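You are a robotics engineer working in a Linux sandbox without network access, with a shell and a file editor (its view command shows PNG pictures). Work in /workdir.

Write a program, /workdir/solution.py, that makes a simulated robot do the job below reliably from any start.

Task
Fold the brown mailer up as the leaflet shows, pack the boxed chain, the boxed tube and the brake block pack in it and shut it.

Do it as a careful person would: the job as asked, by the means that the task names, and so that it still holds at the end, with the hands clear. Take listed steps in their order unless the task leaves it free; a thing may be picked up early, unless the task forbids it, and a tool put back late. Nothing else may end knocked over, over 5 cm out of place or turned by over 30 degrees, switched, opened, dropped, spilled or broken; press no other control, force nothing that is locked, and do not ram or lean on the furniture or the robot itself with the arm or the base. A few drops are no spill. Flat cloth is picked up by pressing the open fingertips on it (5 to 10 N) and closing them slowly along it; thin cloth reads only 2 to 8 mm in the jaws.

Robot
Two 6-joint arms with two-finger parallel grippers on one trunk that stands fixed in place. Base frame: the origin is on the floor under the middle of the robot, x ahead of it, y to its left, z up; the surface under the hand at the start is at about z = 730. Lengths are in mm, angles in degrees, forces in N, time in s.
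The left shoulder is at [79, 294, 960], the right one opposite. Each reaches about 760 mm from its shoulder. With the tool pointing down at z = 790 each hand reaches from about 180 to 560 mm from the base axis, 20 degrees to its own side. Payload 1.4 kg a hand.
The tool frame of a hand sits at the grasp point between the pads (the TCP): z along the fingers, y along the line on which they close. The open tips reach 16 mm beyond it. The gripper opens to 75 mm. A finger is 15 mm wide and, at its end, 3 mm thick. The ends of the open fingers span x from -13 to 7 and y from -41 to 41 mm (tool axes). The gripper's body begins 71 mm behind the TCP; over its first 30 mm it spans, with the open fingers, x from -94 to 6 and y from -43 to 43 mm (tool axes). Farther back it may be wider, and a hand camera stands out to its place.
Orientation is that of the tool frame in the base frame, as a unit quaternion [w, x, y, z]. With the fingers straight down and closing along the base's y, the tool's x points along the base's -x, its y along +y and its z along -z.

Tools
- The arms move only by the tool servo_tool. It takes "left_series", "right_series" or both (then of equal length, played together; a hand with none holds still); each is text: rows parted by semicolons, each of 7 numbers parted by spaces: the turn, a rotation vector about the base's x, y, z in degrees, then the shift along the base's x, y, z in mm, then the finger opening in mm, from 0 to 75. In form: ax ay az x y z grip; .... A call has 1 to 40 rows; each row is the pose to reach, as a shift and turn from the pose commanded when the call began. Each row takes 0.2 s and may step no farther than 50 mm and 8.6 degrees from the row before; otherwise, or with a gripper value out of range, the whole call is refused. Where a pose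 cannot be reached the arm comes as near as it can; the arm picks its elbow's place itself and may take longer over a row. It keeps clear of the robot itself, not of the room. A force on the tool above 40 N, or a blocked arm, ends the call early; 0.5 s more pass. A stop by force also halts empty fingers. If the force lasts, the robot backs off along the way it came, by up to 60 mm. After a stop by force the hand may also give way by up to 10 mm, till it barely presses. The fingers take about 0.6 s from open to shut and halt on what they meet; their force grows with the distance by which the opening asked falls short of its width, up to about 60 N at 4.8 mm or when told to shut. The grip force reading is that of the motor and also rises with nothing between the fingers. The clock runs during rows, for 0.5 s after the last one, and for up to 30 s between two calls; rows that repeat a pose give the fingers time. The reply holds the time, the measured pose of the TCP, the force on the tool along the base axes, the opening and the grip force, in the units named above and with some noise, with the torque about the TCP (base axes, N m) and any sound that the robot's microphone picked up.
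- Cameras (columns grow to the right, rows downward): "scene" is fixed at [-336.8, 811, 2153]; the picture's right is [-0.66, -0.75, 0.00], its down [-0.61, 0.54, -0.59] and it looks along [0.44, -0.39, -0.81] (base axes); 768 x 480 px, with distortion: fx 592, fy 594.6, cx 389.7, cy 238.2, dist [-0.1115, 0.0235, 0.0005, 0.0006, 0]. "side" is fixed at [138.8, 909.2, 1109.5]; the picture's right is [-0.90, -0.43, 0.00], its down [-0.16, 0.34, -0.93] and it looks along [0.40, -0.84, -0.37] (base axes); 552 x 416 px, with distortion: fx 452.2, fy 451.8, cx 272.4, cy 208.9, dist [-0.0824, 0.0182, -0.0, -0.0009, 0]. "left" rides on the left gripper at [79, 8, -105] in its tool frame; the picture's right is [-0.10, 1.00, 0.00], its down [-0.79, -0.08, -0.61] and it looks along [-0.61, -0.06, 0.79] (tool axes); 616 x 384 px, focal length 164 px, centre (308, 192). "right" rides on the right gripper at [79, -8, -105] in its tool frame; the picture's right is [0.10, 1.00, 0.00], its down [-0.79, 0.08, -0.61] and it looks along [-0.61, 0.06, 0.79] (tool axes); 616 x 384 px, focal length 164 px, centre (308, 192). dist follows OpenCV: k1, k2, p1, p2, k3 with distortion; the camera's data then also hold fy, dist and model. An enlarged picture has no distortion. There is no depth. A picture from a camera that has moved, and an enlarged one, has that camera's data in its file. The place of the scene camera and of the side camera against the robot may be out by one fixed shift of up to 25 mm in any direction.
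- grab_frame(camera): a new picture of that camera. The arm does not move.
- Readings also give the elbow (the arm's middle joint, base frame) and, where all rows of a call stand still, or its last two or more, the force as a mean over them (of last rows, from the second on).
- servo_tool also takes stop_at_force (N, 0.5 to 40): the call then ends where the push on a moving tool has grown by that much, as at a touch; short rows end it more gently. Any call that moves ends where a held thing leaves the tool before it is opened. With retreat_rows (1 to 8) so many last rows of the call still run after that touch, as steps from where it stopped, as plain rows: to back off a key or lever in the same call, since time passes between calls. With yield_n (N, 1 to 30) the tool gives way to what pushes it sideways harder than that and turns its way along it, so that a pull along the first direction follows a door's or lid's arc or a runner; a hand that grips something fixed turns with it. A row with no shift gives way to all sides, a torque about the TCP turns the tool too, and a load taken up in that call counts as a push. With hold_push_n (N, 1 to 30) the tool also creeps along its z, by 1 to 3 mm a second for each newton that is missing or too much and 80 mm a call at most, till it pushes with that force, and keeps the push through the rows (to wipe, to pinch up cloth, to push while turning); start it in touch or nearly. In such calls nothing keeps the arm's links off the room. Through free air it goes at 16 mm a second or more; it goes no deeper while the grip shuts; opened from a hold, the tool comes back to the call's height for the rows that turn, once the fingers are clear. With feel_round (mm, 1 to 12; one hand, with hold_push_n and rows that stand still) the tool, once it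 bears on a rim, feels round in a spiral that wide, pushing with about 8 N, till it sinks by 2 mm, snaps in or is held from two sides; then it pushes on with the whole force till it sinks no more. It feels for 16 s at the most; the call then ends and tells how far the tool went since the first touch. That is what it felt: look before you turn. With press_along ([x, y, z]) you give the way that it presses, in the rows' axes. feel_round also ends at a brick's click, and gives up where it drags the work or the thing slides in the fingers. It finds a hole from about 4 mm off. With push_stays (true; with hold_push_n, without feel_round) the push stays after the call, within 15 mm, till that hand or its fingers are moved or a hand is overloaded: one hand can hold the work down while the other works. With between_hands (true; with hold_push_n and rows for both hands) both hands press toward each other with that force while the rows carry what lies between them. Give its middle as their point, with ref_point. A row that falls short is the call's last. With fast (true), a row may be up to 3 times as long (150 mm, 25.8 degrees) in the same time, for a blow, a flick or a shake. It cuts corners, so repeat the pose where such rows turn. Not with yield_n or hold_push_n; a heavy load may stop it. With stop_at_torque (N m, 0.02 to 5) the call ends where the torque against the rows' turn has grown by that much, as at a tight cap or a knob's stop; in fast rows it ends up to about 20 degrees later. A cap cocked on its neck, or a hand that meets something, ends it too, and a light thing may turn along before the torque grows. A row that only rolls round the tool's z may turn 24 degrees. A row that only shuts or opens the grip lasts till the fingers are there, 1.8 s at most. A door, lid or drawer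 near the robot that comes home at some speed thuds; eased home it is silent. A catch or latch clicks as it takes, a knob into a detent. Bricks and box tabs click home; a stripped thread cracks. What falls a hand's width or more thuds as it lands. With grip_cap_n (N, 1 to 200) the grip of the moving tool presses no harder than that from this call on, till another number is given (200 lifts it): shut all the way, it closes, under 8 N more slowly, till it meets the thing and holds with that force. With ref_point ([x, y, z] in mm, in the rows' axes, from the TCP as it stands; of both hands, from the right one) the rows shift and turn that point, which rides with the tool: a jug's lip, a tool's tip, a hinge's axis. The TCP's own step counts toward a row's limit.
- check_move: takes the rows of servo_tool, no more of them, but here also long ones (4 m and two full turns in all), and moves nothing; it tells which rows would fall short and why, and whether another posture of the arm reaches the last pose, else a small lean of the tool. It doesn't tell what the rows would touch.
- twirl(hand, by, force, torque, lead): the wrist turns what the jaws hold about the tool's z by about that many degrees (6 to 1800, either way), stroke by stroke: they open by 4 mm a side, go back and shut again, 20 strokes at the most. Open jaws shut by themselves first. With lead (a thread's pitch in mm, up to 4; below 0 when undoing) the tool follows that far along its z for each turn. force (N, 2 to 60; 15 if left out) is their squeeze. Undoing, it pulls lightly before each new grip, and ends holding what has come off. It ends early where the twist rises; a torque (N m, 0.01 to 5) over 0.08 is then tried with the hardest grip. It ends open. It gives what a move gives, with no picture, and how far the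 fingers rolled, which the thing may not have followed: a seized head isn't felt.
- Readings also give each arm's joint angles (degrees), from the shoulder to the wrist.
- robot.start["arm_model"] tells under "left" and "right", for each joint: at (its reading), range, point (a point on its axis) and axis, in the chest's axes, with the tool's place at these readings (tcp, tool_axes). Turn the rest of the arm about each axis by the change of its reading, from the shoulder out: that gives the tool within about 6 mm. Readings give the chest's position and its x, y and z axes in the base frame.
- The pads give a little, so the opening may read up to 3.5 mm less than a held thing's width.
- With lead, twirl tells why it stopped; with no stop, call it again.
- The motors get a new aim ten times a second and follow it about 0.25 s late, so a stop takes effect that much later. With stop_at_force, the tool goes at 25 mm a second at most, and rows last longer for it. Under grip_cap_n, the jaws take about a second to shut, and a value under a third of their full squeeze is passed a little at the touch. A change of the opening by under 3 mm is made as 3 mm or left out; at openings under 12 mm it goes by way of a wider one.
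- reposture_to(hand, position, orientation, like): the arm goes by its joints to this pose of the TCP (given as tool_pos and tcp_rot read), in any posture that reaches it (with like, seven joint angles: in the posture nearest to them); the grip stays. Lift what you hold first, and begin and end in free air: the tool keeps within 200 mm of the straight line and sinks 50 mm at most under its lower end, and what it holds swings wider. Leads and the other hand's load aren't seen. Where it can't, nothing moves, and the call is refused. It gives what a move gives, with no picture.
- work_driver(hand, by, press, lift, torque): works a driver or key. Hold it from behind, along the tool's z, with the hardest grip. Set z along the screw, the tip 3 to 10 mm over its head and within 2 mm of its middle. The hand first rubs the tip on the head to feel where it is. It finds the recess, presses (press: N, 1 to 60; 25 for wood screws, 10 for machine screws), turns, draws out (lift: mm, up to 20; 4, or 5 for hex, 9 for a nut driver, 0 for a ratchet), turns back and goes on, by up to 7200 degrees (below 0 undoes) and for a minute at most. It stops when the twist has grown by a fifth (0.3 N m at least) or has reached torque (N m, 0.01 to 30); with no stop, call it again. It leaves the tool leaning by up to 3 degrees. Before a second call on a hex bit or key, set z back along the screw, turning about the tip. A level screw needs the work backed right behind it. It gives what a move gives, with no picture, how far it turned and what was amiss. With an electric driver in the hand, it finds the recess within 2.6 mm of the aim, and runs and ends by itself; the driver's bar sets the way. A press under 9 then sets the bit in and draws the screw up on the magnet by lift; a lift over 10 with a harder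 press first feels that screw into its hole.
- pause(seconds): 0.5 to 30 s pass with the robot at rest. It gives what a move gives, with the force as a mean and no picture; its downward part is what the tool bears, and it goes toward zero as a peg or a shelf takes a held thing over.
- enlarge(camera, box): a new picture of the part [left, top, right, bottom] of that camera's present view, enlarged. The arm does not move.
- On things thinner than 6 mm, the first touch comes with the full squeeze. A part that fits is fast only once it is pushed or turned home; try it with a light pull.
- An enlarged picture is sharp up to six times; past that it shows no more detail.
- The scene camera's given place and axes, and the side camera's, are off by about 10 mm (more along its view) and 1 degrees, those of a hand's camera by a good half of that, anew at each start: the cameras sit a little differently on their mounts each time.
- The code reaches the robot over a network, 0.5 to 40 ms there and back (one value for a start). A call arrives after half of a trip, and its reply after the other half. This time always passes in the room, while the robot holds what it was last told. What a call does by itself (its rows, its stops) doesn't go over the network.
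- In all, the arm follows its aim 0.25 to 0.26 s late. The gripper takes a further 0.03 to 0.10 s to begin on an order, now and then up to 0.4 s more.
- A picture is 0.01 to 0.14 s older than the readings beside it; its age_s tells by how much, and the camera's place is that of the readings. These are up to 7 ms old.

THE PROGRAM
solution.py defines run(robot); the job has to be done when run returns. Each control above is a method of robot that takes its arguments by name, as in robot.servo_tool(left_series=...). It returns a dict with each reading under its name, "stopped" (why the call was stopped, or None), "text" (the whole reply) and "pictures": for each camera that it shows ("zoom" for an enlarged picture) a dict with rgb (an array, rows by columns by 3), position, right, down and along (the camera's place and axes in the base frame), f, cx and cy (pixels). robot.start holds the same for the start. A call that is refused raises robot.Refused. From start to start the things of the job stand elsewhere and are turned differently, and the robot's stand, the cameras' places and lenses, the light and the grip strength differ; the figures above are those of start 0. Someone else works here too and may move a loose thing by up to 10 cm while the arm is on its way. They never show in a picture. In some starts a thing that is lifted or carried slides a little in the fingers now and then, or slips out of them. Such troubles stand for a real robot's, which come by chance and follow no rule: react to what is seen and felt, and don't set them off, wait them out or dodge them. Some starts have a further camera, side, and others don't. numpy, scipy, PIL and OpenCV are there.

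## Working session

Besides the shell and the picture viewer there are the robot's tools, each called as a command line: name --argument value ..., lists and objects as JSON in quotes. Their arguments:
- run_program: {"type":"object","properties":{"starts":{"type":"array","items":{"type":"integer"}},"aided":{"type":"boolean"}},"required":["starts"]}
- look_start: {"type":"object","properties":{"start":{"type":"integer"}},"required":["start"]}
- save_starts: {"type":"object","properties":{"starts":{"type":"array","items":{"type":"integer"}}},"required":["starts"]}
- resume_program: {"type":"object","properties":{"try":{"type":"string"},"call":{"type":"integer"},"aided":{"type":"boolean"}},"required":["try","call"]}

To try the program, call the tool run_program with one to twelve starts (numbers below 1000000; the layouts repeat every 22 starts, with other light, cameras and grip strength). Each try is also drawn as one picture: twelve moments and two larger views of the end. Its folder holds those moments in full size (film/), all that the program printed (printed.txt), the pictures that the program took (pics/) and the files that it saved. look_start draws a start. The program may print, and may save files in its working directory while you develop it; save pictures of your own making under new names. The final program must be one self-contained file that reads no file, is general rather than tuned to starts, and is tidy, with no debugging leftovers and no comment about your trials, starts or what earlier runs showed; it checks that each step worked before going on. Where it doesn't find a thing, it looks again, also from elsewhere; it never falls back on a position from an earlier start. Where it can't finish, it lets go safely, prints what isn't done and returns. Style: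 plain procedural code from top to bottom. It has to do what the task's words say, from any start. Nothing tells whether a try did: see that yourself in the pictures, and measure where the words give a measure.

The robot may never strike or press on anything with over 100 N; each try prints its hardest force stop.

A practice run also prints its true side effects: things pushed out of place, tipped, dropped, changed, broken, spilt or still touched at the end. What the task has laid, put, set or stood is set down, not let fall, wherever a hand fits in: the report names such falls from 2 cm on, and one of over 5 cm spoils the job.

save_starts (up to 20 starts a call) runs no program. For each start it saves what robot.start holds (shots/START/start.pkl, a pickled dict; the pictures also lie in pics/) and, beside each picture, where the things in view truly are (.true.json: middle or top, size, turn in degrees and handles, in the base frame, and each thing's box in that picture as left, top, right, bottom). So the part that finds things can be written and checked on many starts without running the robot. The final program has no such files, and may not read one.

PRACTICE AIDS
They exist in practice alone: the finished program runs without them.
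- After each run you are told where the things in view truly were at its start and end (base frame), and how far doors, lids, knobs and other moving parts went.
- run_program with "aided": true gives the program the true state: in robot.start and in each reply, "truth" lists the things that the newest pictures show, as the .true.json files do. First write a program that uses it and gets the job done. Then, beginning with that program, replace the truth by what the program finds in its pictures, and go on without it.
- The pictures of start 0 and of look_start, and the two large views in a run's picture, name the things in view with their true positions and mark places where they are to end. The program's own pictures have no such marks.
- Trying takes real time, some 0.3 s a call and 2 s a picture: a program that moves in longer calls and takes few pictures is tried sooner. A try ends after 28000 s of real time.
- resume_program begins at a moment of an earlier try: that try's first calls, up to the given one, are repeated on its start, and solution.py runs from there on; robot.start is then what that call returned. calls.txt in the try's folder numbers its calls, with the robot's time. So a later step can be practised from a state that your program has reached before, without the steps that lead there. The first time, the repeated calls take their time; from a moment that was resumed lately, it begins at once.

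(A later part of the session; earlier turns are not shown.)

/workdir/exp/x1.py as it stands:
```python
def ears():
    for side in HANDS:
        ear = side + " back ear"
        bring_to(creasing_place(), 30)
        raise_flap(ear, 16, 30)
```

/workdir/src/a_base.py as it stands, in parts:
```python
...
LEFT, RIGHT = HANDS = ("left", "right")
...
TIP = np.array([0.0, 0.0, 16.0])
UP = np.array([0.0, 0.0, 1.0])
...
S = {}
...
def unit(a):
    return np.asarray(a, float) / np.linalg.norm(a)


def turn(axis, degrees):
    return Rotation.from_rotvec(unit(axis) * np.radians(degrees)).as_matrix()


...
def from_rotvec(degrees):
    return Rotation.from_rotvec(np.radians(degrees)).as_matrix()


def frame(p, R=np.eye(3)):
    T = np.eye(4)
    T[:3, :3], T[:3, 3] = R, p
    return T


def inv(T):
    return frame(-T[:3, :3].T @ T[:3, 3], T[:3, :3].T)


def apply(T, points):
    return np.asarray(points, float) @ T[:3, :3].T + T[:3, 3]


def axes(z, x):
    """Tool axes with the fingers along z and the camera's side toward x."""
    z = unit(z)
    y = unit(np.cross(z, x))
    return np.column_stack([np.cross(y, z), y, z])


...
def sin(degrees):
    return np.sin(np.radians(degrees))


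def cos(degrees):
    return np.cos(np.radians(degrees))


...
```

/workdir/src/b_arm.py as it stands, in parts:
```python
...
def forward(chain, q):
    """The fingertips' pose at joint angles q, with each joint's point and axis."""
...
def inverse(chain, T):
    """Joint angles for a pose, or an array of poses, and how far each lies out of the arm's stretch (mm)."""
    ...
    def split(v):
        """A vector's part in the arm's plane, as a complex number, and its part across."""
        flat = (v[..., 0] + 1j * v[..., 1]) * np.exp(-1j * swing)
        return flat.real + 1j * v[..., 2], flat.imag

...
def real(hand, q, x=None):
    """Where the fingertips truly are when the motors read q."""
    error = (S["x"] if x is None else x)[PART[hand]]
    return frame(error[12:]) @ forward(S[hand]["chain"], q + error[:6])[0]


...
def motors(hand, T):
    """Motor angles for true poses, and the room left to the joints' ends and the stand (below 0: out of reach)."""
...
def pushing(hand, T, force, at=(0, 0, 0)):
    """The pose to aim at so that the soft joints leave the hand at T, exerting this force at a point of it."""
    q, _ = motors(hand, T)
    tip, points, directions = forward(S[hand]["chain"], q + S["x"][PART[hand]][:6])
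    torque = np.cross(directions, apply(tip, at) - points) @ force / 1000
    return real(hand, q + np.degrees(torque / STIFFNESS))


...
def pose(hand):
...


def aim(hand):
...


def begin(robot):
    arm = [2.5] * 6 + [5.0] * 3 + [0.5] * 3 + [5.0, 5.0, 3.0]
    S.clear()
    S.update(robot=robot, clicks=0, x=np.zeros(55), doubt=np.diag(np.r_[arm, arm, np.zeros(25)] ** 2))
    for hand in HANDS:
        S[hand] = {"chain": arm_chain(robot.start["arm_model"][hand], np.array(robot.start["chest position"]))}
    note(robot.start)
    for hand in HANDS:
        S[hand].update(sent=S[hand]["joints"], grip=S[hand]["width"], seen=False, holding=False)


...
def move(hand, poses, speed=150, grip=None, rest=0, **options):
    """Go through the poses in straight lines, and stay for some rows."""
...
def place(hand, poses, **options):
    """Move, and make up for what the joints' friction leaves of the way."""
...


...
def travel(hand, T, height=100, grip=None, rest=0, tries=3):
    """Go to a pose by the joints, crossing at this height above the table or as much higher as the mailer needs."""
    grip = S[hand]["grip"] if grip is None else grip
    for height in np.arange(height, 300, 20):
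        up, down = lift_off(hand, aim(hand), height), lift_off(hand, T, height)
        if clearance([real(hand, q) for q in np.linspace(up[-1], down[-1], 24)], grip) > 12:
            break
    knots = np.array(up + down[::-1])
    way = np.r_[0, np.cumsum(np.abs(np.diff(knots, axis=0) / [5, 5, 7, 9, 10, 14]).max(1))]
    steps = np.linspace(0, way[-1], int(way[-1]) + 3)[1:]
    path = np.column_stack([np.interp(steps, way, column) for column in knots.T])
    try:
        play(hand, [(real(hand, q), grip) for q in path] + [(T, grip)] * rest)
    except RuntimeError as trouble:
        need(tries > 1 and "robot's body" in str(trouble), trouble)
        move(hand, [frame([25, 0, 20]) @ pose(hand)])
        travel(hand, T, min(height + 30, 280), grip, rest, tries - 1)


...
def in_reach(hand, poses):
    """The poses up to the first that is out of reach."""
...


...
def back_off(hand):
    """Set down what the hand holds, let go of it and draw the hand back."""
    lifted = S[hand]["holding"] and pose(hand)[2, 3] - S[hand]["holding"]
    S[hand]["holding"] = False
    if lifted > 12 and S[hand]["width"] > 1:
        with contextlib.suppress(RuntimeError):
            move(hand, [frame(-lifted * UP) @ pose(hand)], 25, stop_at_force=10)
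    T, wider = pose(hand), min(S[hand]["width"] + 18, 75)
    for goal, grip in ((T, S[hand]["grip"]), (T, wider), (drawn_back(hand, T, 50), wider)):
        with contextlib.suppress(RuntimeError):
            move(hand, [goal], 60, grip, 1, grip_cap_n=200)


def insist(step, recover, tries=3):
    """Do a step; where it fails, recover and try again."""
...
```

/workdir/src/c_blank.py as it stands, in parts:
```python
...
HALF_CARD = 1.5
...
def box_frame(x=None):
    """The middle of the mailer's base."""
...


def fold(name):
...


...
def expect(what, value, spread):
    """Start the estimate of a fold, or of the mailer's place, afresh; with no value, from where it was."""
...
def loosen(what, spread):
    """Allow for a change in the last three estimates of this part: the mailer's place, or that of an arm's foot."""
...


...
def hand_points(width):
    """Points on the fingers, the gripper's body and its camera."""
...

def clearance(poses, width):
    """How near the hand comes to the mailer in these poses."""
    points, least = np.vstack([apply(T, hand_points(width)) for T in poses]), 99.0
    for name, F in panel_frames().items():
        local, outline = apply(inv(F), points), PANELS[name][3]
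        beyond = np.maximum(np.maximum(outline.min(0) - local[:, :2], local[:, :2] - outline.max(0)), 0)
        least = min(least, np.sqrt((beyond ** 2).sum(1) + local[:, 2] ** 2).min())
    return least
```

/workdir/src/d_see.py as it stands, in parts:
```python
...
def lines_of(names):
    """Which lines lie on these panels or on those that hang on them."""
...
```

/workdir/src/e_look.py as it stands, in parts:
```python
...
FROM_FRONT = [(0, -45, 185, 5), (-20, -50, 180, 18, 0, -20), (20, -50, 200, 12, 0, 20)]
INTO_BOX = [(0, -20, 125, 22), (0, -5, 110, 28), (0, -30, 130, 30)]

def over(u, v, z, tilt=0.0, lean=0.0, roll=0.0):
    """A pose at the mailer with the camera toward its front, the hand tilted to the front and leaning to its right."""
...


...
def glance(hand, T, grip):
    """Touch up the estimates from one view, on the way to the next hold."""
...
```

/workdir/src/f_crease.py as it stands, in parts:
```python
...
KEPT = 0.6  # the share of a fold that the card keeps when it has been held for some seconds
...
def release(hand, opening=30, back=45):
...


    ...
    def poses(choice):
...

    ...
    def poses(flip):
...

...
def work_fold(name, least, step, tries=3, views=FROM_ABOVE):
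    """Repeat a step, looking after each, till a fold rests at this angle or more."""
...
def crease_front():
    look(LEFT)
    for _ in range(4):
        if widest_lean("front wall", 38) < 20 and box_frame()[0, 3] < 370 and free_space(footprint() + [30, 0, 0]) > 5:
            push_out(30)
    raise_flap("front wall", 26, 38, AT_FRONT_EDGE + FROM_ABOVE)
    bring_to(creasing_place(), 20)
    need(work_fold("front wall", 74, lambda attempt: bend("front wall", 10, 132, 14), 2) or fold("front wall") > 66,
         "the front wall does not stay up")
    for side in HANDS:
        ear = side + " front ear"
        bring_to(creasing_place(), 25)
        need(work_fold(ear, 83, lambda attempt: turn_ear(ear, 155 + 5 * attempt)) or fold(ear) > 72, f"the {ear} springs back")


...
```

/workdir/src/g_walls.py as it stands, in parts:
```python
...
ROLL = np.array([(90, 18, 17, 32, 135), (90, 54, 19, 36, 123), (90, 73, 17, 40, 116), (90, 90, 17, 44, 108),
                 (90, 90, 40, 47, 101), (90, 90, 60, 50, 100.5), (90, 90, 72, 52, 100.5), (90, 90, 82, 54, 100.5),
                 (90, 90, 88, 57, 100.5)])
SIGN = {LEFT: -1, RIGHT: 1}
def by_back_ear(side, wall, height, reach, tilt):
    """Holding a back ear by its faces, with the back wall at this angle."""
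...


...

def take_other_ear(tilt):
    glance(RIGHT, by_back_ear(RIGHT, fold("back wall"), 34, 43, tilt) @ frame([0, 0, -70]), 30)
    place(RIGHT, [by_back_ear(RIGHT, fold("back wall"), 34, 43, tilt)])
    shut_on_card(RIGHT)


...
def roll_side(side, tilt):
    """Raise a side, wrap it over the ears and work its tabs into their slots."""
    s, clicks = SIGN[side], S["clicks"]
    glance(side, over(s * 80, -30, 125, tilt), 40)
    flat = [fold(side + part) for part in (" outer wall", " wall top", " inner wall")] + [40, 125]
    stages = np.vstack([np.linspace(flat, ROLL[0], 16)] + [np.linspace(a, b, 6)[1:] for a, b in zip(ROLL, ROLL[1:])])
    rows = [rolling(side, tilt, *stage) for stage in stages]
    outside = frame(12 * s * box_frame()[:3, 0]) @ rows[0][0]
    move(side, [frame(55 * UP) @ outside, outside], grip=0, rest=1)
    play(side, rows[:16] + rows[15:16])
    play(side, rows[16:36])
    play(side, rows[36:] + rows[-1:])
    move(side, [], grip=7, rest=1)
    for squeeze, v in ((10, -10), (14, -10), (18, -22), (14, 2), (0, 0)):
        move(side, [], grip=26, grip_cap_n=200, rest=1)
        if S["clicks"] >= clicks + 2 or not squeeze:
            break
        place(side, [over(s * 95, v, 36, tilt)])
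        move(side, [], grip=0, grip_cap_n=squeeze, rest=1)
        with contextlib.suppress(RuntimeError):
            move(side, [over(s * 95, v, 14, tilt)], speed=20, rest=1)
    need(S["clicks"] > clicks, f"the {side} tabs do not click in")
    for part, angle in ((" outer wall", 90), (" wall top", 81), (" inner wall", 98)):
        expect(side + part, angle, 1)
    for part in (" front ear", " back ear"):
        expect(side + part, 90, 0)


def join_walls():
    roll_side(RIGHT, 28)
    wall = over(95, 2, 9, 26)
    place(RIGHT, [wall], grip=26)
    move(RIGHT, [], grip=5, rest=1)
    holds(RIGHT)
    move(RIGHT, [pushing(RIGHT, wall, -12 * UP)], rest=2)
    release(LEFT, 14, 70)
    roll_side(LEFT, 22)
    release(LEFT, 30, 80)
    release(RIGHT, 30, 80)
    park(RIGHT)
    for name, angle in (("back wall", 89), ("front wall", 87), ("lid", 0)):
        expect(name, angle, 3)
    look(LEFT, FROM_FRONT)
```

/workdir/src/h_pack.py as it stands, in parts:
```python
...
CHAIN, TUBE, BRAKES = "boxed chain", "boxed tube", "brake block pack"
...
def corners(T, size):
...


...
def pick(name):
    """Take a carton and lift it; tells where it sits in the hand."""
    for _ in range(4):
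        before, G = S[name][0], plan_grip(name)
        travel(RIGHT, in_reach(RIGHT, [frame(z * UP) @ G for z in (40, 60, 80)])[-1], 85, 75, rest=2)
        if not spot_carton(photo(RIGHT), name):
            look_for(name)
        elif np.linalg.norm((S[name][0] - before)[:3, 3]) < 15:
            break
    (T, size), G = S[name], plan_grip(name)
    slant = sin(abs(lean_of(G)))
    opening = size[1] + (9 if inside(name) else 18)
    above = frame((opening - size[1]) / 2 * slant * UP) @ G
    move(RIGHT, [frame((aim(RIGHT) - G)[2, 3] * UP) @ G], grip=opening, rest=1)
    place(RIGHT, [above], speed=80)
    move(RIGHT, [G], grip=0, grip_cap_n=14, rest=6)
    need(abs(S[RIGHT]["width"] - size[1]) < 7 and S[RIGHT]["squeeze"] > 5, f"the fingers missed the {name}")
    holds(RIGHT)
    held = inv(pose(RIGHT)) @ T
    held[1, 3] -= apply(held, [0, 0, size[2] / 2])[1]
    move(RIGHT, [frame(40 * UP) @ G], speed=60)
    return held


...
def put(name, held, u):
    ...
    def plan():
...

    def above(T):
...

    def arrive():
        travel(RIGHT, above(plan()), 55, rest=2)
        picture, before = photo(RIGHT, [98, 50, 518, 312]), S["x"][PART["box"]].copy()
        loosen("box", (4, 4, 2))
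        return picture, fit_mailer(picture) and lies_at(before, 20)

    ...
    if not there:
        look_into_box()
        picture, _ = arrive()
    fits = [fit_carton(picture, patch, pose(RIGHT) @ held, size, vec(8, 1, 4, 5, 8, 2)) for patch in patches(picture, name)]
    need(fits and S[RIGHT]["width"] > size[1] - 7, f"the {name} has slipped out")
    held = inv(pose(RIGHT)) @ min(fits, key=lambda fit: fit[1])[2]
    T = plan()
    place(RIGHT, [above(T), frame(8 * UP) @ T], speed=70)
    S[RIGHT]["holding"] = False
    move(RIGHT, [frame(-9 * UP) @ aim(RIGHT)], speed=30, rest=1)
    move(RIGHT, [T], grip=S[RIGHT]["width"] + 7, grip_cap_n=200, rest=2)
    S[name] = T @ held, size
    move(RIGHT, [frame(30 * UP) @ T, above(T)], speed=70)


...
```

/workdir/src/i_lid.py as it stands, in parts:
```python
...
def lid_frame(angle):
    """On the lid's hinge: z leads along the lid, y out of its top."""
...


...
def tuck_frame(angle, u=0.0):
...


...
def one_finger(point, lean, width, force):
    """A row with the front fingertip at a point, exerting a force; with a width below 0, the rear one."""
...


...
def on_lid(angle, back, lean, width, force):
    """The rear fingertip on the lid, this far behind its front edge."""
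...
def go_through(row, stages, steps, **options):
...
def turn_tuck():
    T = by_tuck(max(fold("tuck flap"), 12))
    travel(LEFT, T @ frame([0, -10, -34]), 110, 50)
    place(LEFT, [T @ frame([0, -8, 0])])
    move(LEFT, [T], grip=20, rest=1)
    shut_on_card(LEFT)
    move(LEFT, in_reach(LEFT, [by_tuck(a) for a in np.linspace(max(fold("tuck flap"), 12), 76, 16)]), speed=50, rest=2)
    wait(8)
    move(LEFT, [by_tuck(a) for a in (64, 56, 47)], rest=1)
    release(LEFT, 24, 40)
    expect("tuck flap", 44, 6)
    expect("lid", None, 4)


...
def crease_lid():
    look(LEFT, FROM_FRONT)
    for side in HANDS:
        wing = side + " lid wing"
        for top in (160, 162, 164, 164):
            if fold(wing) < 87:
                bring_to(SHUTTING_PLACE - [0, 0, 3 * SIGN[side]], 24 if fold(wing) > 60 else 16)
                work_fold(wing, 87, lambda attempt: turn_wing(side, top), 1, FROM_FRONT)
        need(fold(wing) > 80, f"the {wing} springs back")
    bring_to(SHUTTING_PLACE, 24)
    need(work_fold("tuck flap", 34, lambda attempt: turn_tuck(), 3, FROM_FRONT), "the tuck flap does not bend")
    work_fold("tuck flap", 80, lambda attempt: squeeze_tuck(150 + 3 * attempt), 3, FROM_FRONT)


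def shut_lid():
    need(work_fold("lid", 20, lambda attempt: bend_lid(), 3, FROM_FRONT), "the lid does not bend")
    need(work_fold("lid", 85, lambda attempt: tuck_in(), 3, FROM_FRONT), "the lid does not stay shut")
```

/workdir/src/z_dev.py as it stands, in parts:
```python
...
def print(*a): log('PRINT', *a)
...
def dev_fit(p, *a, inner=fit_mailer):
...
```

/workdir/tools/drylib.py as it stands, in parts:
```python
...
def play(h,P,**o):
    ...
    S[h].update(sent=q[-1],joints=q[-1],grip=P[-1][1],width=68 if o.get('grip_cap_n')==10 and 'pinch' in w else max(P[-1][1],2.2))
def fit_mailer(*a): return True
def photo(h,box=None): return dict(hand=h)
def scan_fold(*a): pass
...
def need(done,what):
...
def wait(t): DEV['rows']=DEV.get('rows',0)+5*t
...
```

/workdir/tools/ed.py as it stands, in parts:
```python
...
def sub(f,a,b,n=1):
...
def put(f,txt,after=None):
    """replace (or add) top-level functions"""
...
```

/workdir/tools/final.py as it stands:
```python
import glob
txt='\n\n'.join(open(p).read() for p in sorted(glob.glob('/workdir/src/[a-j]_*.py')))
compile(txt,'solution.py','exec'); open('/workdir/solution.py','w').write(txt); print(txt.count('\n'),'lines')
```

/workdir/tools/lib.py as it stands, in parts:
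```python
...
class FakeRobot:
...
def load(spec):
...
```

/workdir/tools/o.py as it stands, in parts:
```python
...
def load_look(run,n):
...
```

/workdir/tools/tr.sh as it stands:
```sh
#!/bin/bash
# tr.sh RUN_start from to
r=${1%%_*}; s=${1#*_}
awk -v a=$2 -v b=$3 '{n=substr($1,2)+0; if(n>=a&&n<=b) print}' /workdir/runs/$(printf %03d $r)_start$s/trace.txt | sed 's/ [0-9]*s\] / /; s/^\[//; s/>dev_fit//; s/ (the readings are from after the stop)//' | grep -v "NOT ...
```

View /workdir/v/a.png

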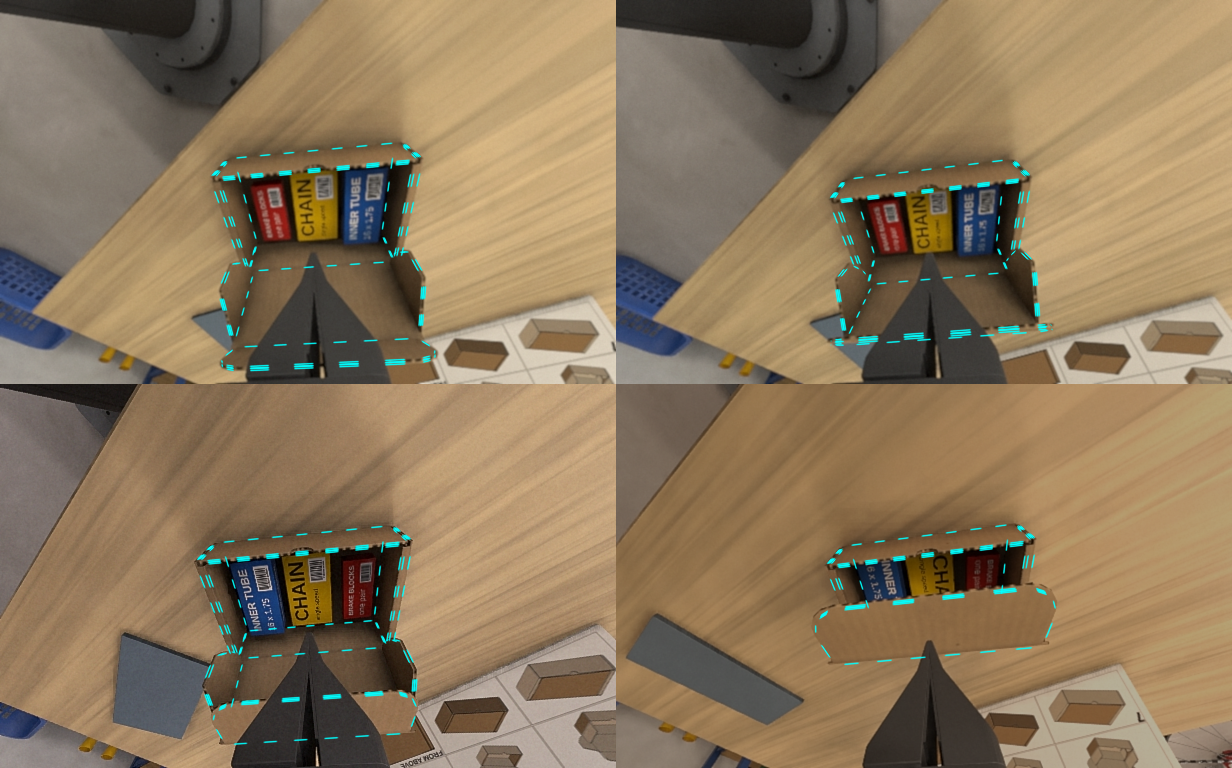

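```bash
cd /workdir && tools/tr.sh 89_27 305 308 | sed 's/>keep//'; grep "put>travel" runs/088_start1/trace.txt | head -1; cat > /tmp/w.py <<'E'
exec(open('/workdir/tools/lib.py').read())
for spec,n in (('89_27',307),('88_1',int(re.search(r'\[(\d+) \d+s\] put>travel',open('/workdir/runs/088_start1/trace.txt').read())[1])),('89_22',319)):
    d=load(f'{spec}:{n-1}'); C=pickle.load(open(d+'/calls.pkl','rb')); c=C[n-1]; rows=np.array([r.split() for r in c[1]['right_series'].split(';')],float)
    start=forward(S[R]['chain'],S[R]['sent'])[0]@frame(-TIP); T,size=S[CHAIN]
    held=inv(frame(-40*UP)@aim(R))@T; print(spec,S['x'][30:33],[t['centre']+[t['yaw']] for t in c[2]['truth'] if t['name']=='brown mailer'])
    for r in rows:
        tcp=frame(start[:3,3]+r[3:6],from_rotvec(r[:3])@start[:3,:3])@frame(TIP); P=real(R,inverse(S[R]['chain'],tcp)[0]); k=apply(inv(box_frame()),corners(P@held,size))
        print(apply(inv(box_frame()),P[:3,3]),k.min(0),k.max(0),round(clearance([P],50)))
E
python3 /tmp/w.py
```

```text
305 pack>pick r @364,33,17 z-29,25 F-7,-13,3 w51.6 g13
306 pack>pick r @364,29,47 z-29,25 F0,2,-7 w51.6 g13
307 arrive>travel r @4,-11,81 z0,38 F3,-5,0 w51.6 g12 M290,265,-51
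308 fit arrive r FAILED 18/95:-0.27 27/92:-0.17 err119,-113,-10
[326 667s] put>travel r @1,-13,81 z0,33 F-2,4,2 w51.7 g10 M334,240,-54 BW=90 RIW=98
89_27 [408.7 152.3 -60.9] [[290.0, 265.0, 731.0, -51.0]]
[360.9  23.7  89.8] [310.8 -25.4  82.4] [411.1  73.  105.2] 99
[367.8  41.1 135.6] [317.4  -8.7 126.3] [418.   90.3 152.9] 99
[374.   47.2 179.3] [323.5  -3.7 167.6] [424.  97. 199.] 99
[349.5  53.2 181.4] [300.3   1.8 172.4] [398.  104.  198.3] 99
[315.2  57.1 177.8] [267.3   6.  167.7] [362.2 108.2 195.9] 99
[279.7  58.9 175.2] [233.5   7.6 164.2] [325.1 110.3 194.3] 99
[244.1  58.7 173.5] [199.9   7.4 161.7] [287.4 110.4 193.3] 78
[208.3  56.5 172.5] [166.6   5.6 160.3] [249.2 108.  192.6] 42
[172.6  52.4 172.2] [133.7   2.3 160.1] [210.7 103.2 192.2] 13
[137.1  46.4 172.5] [101.3  -2.6 161.1] [172.2  96.  191.9] 17
[102.   38.4 173.5] [ 69.7  -9.  163.3] [133.9  86.3 191.6] 16
[ 67.6  28.6 175.2] [ 39.  -16.8 166.9] [ 96.   74.4 191.4] 28
[ 33.4  17.5 177.9] [  6.4 -27.2 171.6] [ 60.4  62.2 192.3] 39
[ -1.   10.2 179. ] [-29.1 -35.6 169.2] [ 27.2  55.5 196.9] 46
[ -6.3  14.2 141.1] [-32.7 -31.  130.5] [ 20.3  58.7 159.8] 38
[-1.8  5.3 89. ] [-28.1 -39.4  80.7] [ 24.7  49.6 105.4] 36
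[ 2.9 -4.  83.3] [-23.3 -48.2  77.3] [29.1 40.1 97.3] 40
[ 2.9 -4.  83.3] [-23.3 -48.2  77.3] [29.1 40.1 97.3] 40
88_1 [412.3 155.3 -63.9] [[334.0, 240.0, 731.0, -54.0]]
[378.9  59.5  89.7] [333.6   8.1  80.3] [424.3 111.4 107. ] 99
[382.7  71.  122.2] [337.5  19.8 115.7] [427.8 122.2 136.6] 99
[387.8  82.3 170.5] [342.7  30.2 160.3] [432.7 133.7 188.6] 99
[373.7  83.7 193.7] [330.   31.8 183.7] [417.1 135.  211.7] 99
[335.6  84.  190.4] [294.1  33.1 183.5] [377.  134.7 205.3] 99
[296.3  82.8 188.6] [256.4  32.3 180.8] [336.  133.5 204.4] 99
[257.4  79.3 187.5] [219.3  29.2 178.2] [295.4 129.9 204.7] 94
[219.2  73.6 186.9] [183.   24.2 176.3] [255.2 123.8 205.5] 56
[181.6  65.8 186.9] [147.5  17.2 175.4] [215.7 115.4 206.5] 22
[144.9  56.1 187.5] [113.    8.5 175.5] [176.8 104.7 207.5] 21
[109.2  44.5 188.6] [ 79.5  -2.  176.5] [138.9  92.  208.6] 13
[ 74.6  31.1 190.3] [ 47.2 -14.1 178.5] [102.   77.3 209.9] 24
[ 41.2  16.1 192.5] [ 14.3 -28.8 181.4] [ 68.1  61.9 211.5] 38
[  4.1   3.4 197.1] [-23.6 -41.9 187.3] [ 31.9  49.3 214.9] 52
[ -9.2   5.1 186.2] [-35.5 -39.3 177.1] [ 17.4  49.9 203.4] 52
[-11.6   8.  164.3] [-38.  -36.3 155.5] [ 15.1  52.6 181.1] 47
[-13.   10.5 133.9] [-39.5 -33.8 125.4] [ 13.8  55.  150.3] 26
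[-8.5  2.6 86.5] [-34.8 -41.8  77. ] [ 18.   47.5 103.9] 27
[-3.  -6.8 82. ] [-29.1 -51.2  71.4] [ 23.1  38.5 100.5] 32
[-3.  -6.8 82. ] [-29.1 -51.2  71.4] [ 23.1  38.5 100.5] 32
89_22 [416.1 159.4 -63.6] [[422.0, 159.0, 731.0, -64.0]]
[ 315.3 -140.8   83.7] [ 288.3 -185.8   73.5] [342.5 -95.1 101.9] 99
[ 316.9 -135.8  123.5] [ 289.2 -181.1  114.2] [344.7 -90.  140.7] 99
[ 304.3 -109.1  136.5] [ 275.8 -154.7  128.5] [332.7 -63.2 152.4] 99
[284.3 -86.1 141.3] [ 255.8 -131.7  133.6] [312.8 -40.2 157. ] 99
[261.5 -66.3 145. ] [ 233.1 -111.8  137.2] [290.  -20.4 160.7] 99
[236.7 -48.7 147.9] [208.3 -94.2 140.1] [265.   -2.8 163.5] 99
[209.9 -33.5 149.9] [181.7 -79.  142.3] [238.2  12.3 165.5] 87
[181.6 -21.  151.3] [153.4 -66.5 143.7] [209.7  24.7 166.7] 64
[151.9 -11.4 151.9] [123.7 -56.7 144.5] [180.   34.2 167.1] 39
[121.2  -4.7 151.7] [ 93.2 -50.  144.6] [149.3  40.8 166.8] 28
[ 89.9  -1.1 150.9] [ 61.9 -46.3 144.1] [117.9  44.2 165.6] 26
[ 58.3  -0.7 149.4] [ 30.5 -45.8 143. ] [ 86.1  44.5 163.7] 25
[ 26.4  -3.  147.4] [ -1.2 -48.  141.2] [ 54.   42.  161.6] 27
[ -4.6  -1.  141. ] [-31.4 -45.9 133.1] [ 22.4  43.6 156.7] 25
[-10.1   7.7 117.4] [-36.4 -37.  108.3] [ 16.4  52.  134.4] 14
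[-7.5  2.8 84.9] [-33.7 -41.7  76.9] [ 18.9  47.  100.8] 15
[-3.  -5.6 81.9] [-29.1 -49.6  75.8] [23.1 38.5 95.8] 20
[-3.  -5.6 81.9] [-29.1 -49.6  75.8] [23.1 38.5 95.8] 20
```

```bash
cd /workdir
cat > /tmp/w.py <<'E'
exec(open('/workdir/tools/drylib.py').read())
begin(FakeRobot(1)); expect('back wall',90,1)
for n,a in (('left lid wing',90),('right lid wing',90),('front wall',90)): expect(n,a,1)
for d in (-20,0,30,60,90,120):
    expect('box',[426+d*cos(23),145-d*sin(23),-113],1)
    for u in (0,25,43):
      o=[]
      for a in (12,76,90,100,110,120):
        q,r=motors(L,tuck_frame(a,u)@frame([0,0,32],axes(-UP,[1,0,0]))); o.append(f'{r:4.0f}'+(str(q.round().astype(int)) if a in(90,110) else ''))
      print(d,u,*o)
E
python3 /tmp/w.py; K=turn_tuck python3 tools/ld.py 89_27 89_29 89_22 89_26
```

```text
-20 0   26    0  -26[  12   42  162 -114   79   90]  -47  -60[  12   73  145 -148   80   94]  -67
-20 25   27   -1  -27[  18   43  162 -115   85   90]  -48  -61[  18   73  146 -149   86   92]  -68
-20 43   27   -1  -27[  23   43  163 -115   90   90]  -48  -61[  23   73  146 -149   90   90]  -68
0 0   24    5  -21[  13   41  157 -109   80   90]  -41  -54[  13   71  141 -142   81   93]  -62
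0 25   25    4  -22[  18   41  158 -110   85   90]  -42  -55[  19   71  142 -143   86   91]  -63
0 43   25    4  -22[  23   41  158 -110   90   90]  -42  -55[  23   71  142 -143   90   90]  -63
30 0   20   12  -14[  14   41  151 -102   81   90]  -33  -47[  14   69  136 -135   82   93]  -55
30 25   20   11  -14[  19   41  151 -102   86   90]  -34  -47[  19   69  136 -135   86   91]  -55
30 43   20   11  -15[  23   41  152 -103   90   90]  -34  -47[  23   69  136 -135   90   90]  -55
60 0   13   19   -8[ 15  42 144 -96  82  90]  -26  -39[  15   68  129 -127   82   93]  -48
60 25   14   18   -8[ 19  42 144 -96  86  90]  -27  -40[  19   68  130 -128   87   91]  -48
60 43   14   18   -8[ 23  42 145 -96  90  90]  -27  -40[  23   68  130 -128   90   90]  -48
90 0  -23   26   -2[ 15  43 137 -90  82  90]  -20  -33[  16   68  123 -121   83   93]  -41
90 25  -21   26   -2[ 20  43 137 -90  87  90]  -20  -33[  20   68  123 -121   87   91]  -41
90 43  -21   25   -3[ 23  43 137 -91  90  90]  -20  -33[  23   68  123 -121   90   90]  -42
120 0  -50   30    3[ 16  45 129 -85  83  90]  -14  -26[  16   69  115 -114   84   92]  -34
120 25  -49   29    3[ 20  45 130 -85  87  90]  -14  -26[  20   68  116 -114   87   91]  -35
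120 43  -48   28    3[ 23  45 130 -85  90  90]  -14  -27[  23   68  116 -115   90   90]  -35
== 89_27
455 @2,51,205 z0,12 F1,-2,-3 w20.0 L=2.1 TF=-0.3 BW=89.8 LLW=92.3 RLW=89.3
456 @1,49,204 z0,11 F1,0,0 w2.0 L=2.9 TF=8.1 BW=90.0 LLW=92.3 RLW=89.3
457 @2,26,184 z0,76 F0,-1,4 w2.0 L=3.6 TF=72.4 BW=89.7 FW=89.8 LLW=92.3 RLW=89.3
458 @2,27,184 z0,76 F2,-2,5 w2.0 L=3.6 TF=72.4 BW=89.7 FW=89.8 LLW=92.3 RLW=89.3
459 @2,27,184 z0,76 F1,-1,5 w2.0 L=3.6 TF=72.5 BW=89.7 FW=89.8 LLW=92.3 RLW=89.3
460 @3,33,196 z1,47 F3,-7,0 w2.0 L=3.1 TF=43.5 BW=90.2 FW=89.8 LLW=92.3 RLW=89.3
461 @3,33,196 z1,47 F-2,5,2 w2.0 L=3.0 TF=43.8 BW=90.2 FW=89.8 LLW=92.3 RLW=89.3
462 @3,33,196 z1,47 F2,-2,-1 w24.1 L=1.3 TF=41.4 BW=90.2 FW=89.8 LLW=92.3 RLW=89.3
463 @2,7,224 z1,48 F0,5,1 w24.1 L=1.3 TF=41.4 BW=90.2 FW=89.8 LLW=92.3 RLW=89.3
== 89_29
436 @0,51,206 z0,12 F0,1,-2 w20.5 L=1.7 TF=-0.2 BW=89.8 LLW=90.3 RLW=88.9
437 @0,50,206 z0,11 F-1,7,2 w2.2 L=2.4 TF=8.8 BW=89.9 LLW=90.3 RLW=88.9
438 @1,28,186 z0,77 F0,0,1 w2.2 L=1.9 TF=74.6 BW=89.5 FW=89.3 LLW=90.3 RLW=88.9
439 @1,28,186 z0,77 F0,1,-1 w2.2 L=1.9 TF=74.6 BW=89.5 FW=89.3 LLW=90.3 RLW=88.9
440 @1,28,186 z0,77 F1,1,0 w2.2 L=1.9 TF=74.6 BW=89.5 FW=89.4 LLW=90.3 RLW=88.9
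441 @1,34,198 z0,47 F1,-6,-1 w2.0 L=2.5 TF=44.5 BW=90.0 FW=89.4 LLW=90.3 RLW=88.9
442 @3,34,198 z1,47 F-2,5,2 w2.0 L=2.5 TF=44.5 BW=90.0 FW=89.4 LLW=90.3 RLW=88.9
443 @3,34,197 z0,47 F0,1,1 w24.0 L=1.4 TF=42.8 BW=90.0 FW=89.4 LLW=90.3 RLW=88.9
444 @0,9,227 z0,48 F1,5,1 w24.0 L=1.4 TF=42.8 BW=90.0 FW=89.4 LLW=90.3 RLW=88.9
== 89_22
494 @-1,52,206 z0,11 F3,-3,-2 w19.6 L=1.4 TF=-0.5 BW=89.9 LLW=92.5 RLW=86.9
495 @-1,50,206 z0,11 F1,1,1 w1.9 L=2.4 TF=8.5 BW=89.8 LLW=92.5 RLW=86.9
496 @-1,28,186 z0,76 F0,-2,6 w1.9 L=2.0 TF=74.3 BW=89.4 FW=89.4 LLW=92.5 RLW=86.9
497 @-1,28,186 z0,76 F0,-2,6 w1.9 L=2.0 TF=74.3 BW=89.4 FW=89.4 LLW=92.5 RLW=86.9
498 @-1,28,186 z0,76 F0,-2,6 w1.9 L=2.0 TF=74.4 BW=89.4 FW=89.4 LLW=92.5 RLW=86.9
499 @-2,33,198 z0,47 F2,-4,0 w1.9 L=2.3 TF=44.2 BW=90.0 FW=89.4 LLW=92.5 RLW=86.9
500 @-3,33,198 z0,47 F2,3,2 w1.9 L=2.2 TF=44.2 BW=90.1 FW=89.4 LLW=92.5 RLW=86.9
501 @-4,33,198 z0,47 F2,-2,1 w24.0 L=1.5 TF=42.6 BW=90.1 FW=89.4 LLW=92.5 RLW=86.9
502 @-8,9,227 z-1,47 F-1,6,0 w24.0 L=1.5 TF=42.6 BW=90.1 FW=89.4 LLW=92.5 RLW=86.9
== 89_26
439 @0,49,202 z0,11 F-1,6,0 w20.3 L=2.3 TF=-0.3 BW=89.8 LLW=93.4 RLW=89.7
440 @1,48,202 z0,11 F2,-8,0 w2.1 L=3.1 TF=6.9 BW=90.0 LLW=93.4 RLW=89.7
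441 @2,26,185 z1,76 F-2,1,3 w2.1 L=3.8 TF=72.2 BW=89.8 FW=89.4 LLW=93.4 RLW=89.7
442 @2,26,185 z1,76 F0,0,4 w2.1 L=3.8 TF=72.2 BW=89.9 FW=89.4 LLW=93.4 RLW=89.7
443 @2,26,185 z1,76 F-1,0,5 w2.1 L=3.8 TF=72.2 BW=89.9 FW=89.4 LLW=93.4 RLW=89.7
444 @2,32,195 z1,47 F1,-5,-1 w2.1 L=3.5 TF=42.8 BW=90.2 FW=89.4 LLW=93.4 RLW=89.7
445 @2,32,195 z1,47 F0,1,4 w2.1 L=3.4 TF=42.9 BW=90.2 FW=89.4 LLW=93.4 RLW=89.7
446 @3,31,194 z1,46 F-1,0,2 w23.9 L=1.3 TF=41.2 BW=90.2 FW=89.4 LLW=93.4 RLW=89.7
447 @0,5,221 z1,47 F0,5,1 w23.9 L=1.3 TF=41.2 BW=90.2 FW=89.4 LLW=93.4 RLW=89.7
```

```bash
cd /workdir && cat > /tmp/e.py <<'E'
import sys; sys.path.insert(0,'/workdir/tools')
from ed import *
# carried load
sub('c_blank','''def clearance(poses, width):
    """How near the hand comes to the mailer in these poses."""
    points, least = np.vstack([apply(T, hand_points(width)) for T in poses]), 99.0''','''def clearance(poses, width, load=()):
    """How near the hand, with the points of its load, comes to the mailer in these poses."""
    body = np.array([*hand_points(width), *load])
    points, least = np.vstack([apply(T, body) for T in poses]), 99.0''')
sub('b_arm','np.linspace(up[-1], down[-1], 24)], grip) > 12','np.linspace(up[-1], down[-1], 24)], grip, S[hand]["load"]) > 12')
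sub('b_arm','seen=False, holding=False)','seen=False, holding=False, load=())')
put('b_arm','''
def holds(hand, load=()):
    """Note that a hand has taken hold of something, and at what height."""
    S[hand].update(holding=pose(hand)[2, 3], load=load)


def holds_nothing(hand):
    S[hand].update(holding=False, load=())
''')
sub('b_arm','    S[hand]["holding"] = False\n','    holds_nothing(hand)\n')
sub('f_crease','    S[hand]["holding"] = False\n','    holds_nothing(hand)\n')
sub('h_pack','    S[RIGHT]["holding"] = False\n','    holds_nothing(RIGHT)\n')
sub('h_pack','''    holds(RIGHT)
    held = inv''','''    held = inv''')
sub('h_pack','''    move(RIGHT, [frame(40 * UP) @ G], speed=60)''','''    holds(RIGHT, np.vstack([corners(held, size * [k, 1, 1]) for k in (0, 0.5, 1)]))
    move(RIGHT, [frame(40 * UP) @ G], speed=60)''')
sub('h_pack','move(RIGHT, [frame((aim(RIGHT) - G)[2, 3] * UP) @ G], grip=opening, rest=1)','move(RIGHT, [high_over(G)], grip=opening, rest=1)')
sub('h_pack','in_reach(RIGHT, [frame(z * UP) @ G for z in (40, 60, 80)])[-1], 85','high_over(G), 85')
put('h_pack','''
def high_over(T):
    return in_reach(RIGHT, [frame(z * UP) @ T for z in (40, 60, 80)])[-1]
''',after='lean_of')
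sub('h_pack','''        travel(RIGHT, above(plan()), 55, rest=2)
''','''        goal, B = above(plan()), box_frame()[:3, :3]
        if abs(apply(inv(box_frame()), aim(RIGHT)[:3, 3])[0]) > 100:
            travel(RIGHT, frame(B @ [195 - u, -25, 16]) @ goal, 70)
            move(RIGHT, [frame(B @ [0, -25, 16]) @ goal, goal], rest=2)
        else:
            travel(RIGHT, goal, 55, rest=2)
''')
# walls
put('g_walls','''
def clamp_ears(wall, tilt, v):
    """Set the back wall at this angle, take both left ears where they meet and slide them down onto the base."""
    move(RIGHT, [pushing(RIGHT, by_back_ear(RIGHT, wall, 34, 43, tilt), -f * UP) for f in (0, 8)], speed=60, rest=2)
    expect("back wall", wall, 4)
    glance(LEFT, over(-95, -18, 100, 24), 24)
    place(LEFT, [over(-95, v, 22, 33)], grip=20)
    move(LEFT, [], grip=1.6, rest=3)
    holds(LEFT)
    move(LEFT, [pushing(LEFT, over(-95, v + 4, 6, 28), box_frame()[:3, :3] @ [0, 2, -12])], speed=25, rest=3)
    move(LEFT, [pushing(LEFT, pose(LEFT), -12 * UP)], rest=2)
    release(RIGHT, 20, 60)
    for name, angle in (("back wall", 88), ("front wall", 86), ("lid", -1)):
        expect(name, angle, 4)
    glance(RIGHT, over(80, -30, 125, 28), 40)


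def stand_walls():
    """Raise the back wall, and hold it and the front wall upright with the left hand on their ears."""
    path, raised = insist(take_back_ear, start_over)
    move(LEFT, path, speed=80, rest=2)
    expect("back wall", raised, 6)
    expect("lid", 0, 4)
    wall, tilt, v = 86.5, 31 - raised, 0
    insist(lambda: take_other_ear(tilt), lambda: back_off(RIGHT))
    release(LEFT, 24, 15)
    move(LEFT, [over(-95, 12, 95, 42), over(-95, -18, 100, 24)])
    for tries_left in (3, 2, 1, 0):
        clamp_ears(wall, tilt, v)
        front, back = fold("front wall"), fold("back wall")
        if front > 83.5 and 83.5 < back < 90.3 or not tries_left:  # only then does a side fit over the ears
            break
        wall, v = wall - np.clip(back - 88, -2, 2), v - 2 * (front < 85)
        insist(lambda: take_other_ear(tilt), lambda: back_off(RIGHT))
        release(LEFT, 20, 60)
        expect("front wall", 79, 4)
''',after='take_other_ear')
sub('g_walls','''    glance(side, over(s * 80, -30, 125, tilt), 40)
''','')
sub('g_walls','''    roll_side(LEFT, 22)
''','''    glance(LEFT, over(-80, -30, 125, 22), 40)
    roll_side(LEFT, 22)
''')
sub('g_walls','''(90, 90, 72, 52, 100.5), (90, 90, 82, 54, 100.5),
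                 (90, 90, 88, 57, 100.5)])''','''(90, 90, 72, 51, 100.5), (90, 90, 82, 52, 100.5),
                 (90, 90, 88, 53, 100.5)])''')
sub('g_walls','''    play(side, rows[36:] + rows[-1:])
    move(side, [], grip=7, rest=1)
''','''    with contextlib.suppress(RuntimeError):
        play(side, rows[36:] + rows[-1:])
        move(side, [], grip=7, rest=1)
''')
# lid
sub('e_look','INTO_BOX =','AT_LID = [(0, -35, 235, 16), (-15, -45, 225, 20, 0, -15)]\nINTO_BOX =')
put('i_lid','''
def tuck_frame(angle, lid=0.0, u=0.0):
    return lid_frame(lid) @ frame([u, 0, 114.3], turn([1, 0, 0], angle))


def astride_tuck(lid, angle, reach, lean, spare, force):
    """One fingertip on the tuck flap, pushing toward the lid's hinge, and the other behind the lid."""
    point = apply(tuck_frame(angle, lid, 25), [0, HALF_CARD, reach])
    width = min((reach * sin(lid + angle) + HALF_CARD * (1 - cos(angle))) / cos(lean) + spare, 75)
    return one_finger(point, lean, width, force * unit(apply(lid_frame(0), [25, 0, 0]) - point))


def squeeze_tuck(top):
    """Fold the tuck flap right over; the lid nods at first, or the fingertip would slip."""
    lid, now = fold("lid"), min(fold("tuck flap"), 72)
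    nod = np.interp(now, [42, 70], [15, 0])
    stages = [(lid, now - 8, 44, 10, 20, 0), (lid + nod, now + 19, 44, 10, 20, 1.5), (lid + nod / 2, now + 38, 44, 8, 14, 3),
              (0, 115, 43, 6, 6, 4), (0, top, 42, 4, 2, 4)]
    T, width = astride_tuck(*stages[0])
    travel(LEFT, frame(20 * UP) @ T, 200, width)
    place(LEFT, [T])
    go_through(astride_tuck, stages, 8)
    wait(12)
    go_through(astride_tuck, [stages[-1], (0, 115, 42, 6, 8, 2), (0, 55, 42, 8, 20, 0)], 5)
    expect("tuck flap", KEPT * top, 6)
    expect("lid", None, 8)


def press_lid():
    """Press the lid home, and hold it there till its crease has set."""
    for _ in range(7):
        if S[LEFT]["force"][2] < 12:
            move(LEFT, [frame(-2.5 * UP) @ aim(LEFT)], rest=2)
    wait(20)
    move(LEFT, [frame(z * UP) @ pose(LEFT) for z in (0, 60)], speed=50, grip_cap_n=200)
    expect("lid", 88, 6)
    expect("tuck flap", 90, 4)


def tuck_in():
    """Lower the lid with one finger, while the other steers the tuck flap in behind the front wall."""
    now = min(fold("lid"), 48)
    stages = [(now - 5, 33, 10, 75, 0), (now, 34, 10, 75, 1), (50, 35, 19, 75, 3), (50, 35, 19, 40, 3), (60, 35, 29, 40, 3),
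              (69, 35, 38, 40, 3), (71, 35, 24, 46, 3), (73, 35, 15, 62, 3), (80, 35, 5, 70, 3), (90, 35, 5, 70, 5)]
    if fold("lid") > 69:
        stages = [(64, 35, 5, 70, 0)] + stages[-2:]
    travel(LEFT, on_lid(stages[0][0] - 3, 0, 10, 75, 0)[0], 160, 75)
    place(LEFT, [on_lid(*stages[0])[0]])
    go_through(on_lid, stages, 6, grip_cap_n=10)
    press_lid()
''')
sub('i_lid','''turn_tuck(), 3, FROM_FRONT)''','''turn_tuck(), 3, AT_LID + FROM_FRONT)''')
sub('i_lid','''    work_fold("tuck flap", 80, lambda attempt: squeeze_tuck(150 + 3 * attempt), 3, FROM_FRONT)''','''    need(work_fold("tuck flap", 73, lambda attempt: squeeze_tuck(136 + 5 * attempt), 4, AT_LID + FROM_FRONT),
         "the tuck flap springs back")''')
sub('i_lid','''12), 76, 16)]), speed=50, rest=2)
    wait(8)''','''12), 84, 25)]), speed=50, rest=2)
    wait(10)''')
sub('i_lid','''    need(work_fold("lid", 85, lambda attempt: tuck_in(), 3, FROM_FRONT)''','''    need(work_fold("lid", 87, lambda attempt: tuck_in(), 5, FROM_FRONT)''')
sub('f_crease','"front wall", 26, 38','"front wall", 25, 38')
E
python3 /tmp/e.py && grep -n "^def " src/i_lid.py | tr '\n' ' ' && sed -i "s/^def fit_mailer(\*a): return True/def fit_mailer(*a): return True/" tools/drylib.py && python3 tools/d1.py 2>&1 | cut -c1-220 | tr '\n' ' '; cat > /tmp/w.py <<'E'
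exec(open('/workdir/tools/o.py').read().split("if __name__")[0])
fm=dev_fit.__kwdefaults__['inner']
for a in '89_27:473 89_27:481 89_29:454 89_29:462 89_22:512 89_27:465'.split():
    p,k=load_look(*a.split(':')); loosen('box',(6,6,3)); expect('lid',None,8)
    fm(p,~lines_of(['tuck flap'])); l=fold('lid'); scan_fold(p,'tuck flap',20,112); t=fold('tuck flap'); fm(p)
    print(a,round(l),t,round(fold('lid')),round(fold('tuck flap')),k['truth']['lid']['now'],k['truth']['tuck flap']['now'])
E
python3 /tmp/w.py
```

```text
5:def lid_frame(angle): 10:def by_wing(s, angle, tilt): 16:def tuck_frame(angle, lid=0.0, u=0.0): 20:def by_tuck(angle): 25:def one_finger(point, lean, width, force): 31:def astride_tuck(lid, angle, reach, lean, spare, force): 38:def on_lid(angle, back, lean, width, force): 44:def go_through(row, stages, steps, **options): 49:def turn_wing(side, top): 66:def turn_tuck(): 80:def squeeze_tuck(top): 96:def press_lid(): 107:def bend_lid(): 118:def tuck_in(): 131:def crease_lid(): 146:def shut_lid(): 0 892 {} 1 930 {} 2 888 {} 3 909 {} 4 920 {} 5 909 {} 6 905 {} 7 914 {} 8 947 {} 9 903 {} 10 911 {} 11 924 {} 12 934 {} 13 891 {} 14 906 {} 15 910 {} 16 896 {} 17 904 {} 18 916 {} 19 924 {} 89_27:473 17 36.0 16 37 14.2 41.4
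89_27:481 17 38.0 17 37 14.9 41.4
89_29:454 19 40.0 18 40 15.4 42.8
89_29:462 19 40.0 18 40 15.2 42.8
89_22:512 0 90.0 0 90 -1.4 92.2
89_27:465 2 38.0 2 36 1.3 41.4
```

```bash
cd /workdir && sed -i 's/stages = \[(now - 5, 33, 10, 75, 0)/stages = [(now - 4, 33, 10, 75, 0)/' src/i_lid.py && python3 tools/build.py survey,crease_front,crease_sides,to_work_place,stand_walls,join_walls,pack,crease_lid,shut_lid,after; cp -r src old/src_090
```

```text
(no output)
```

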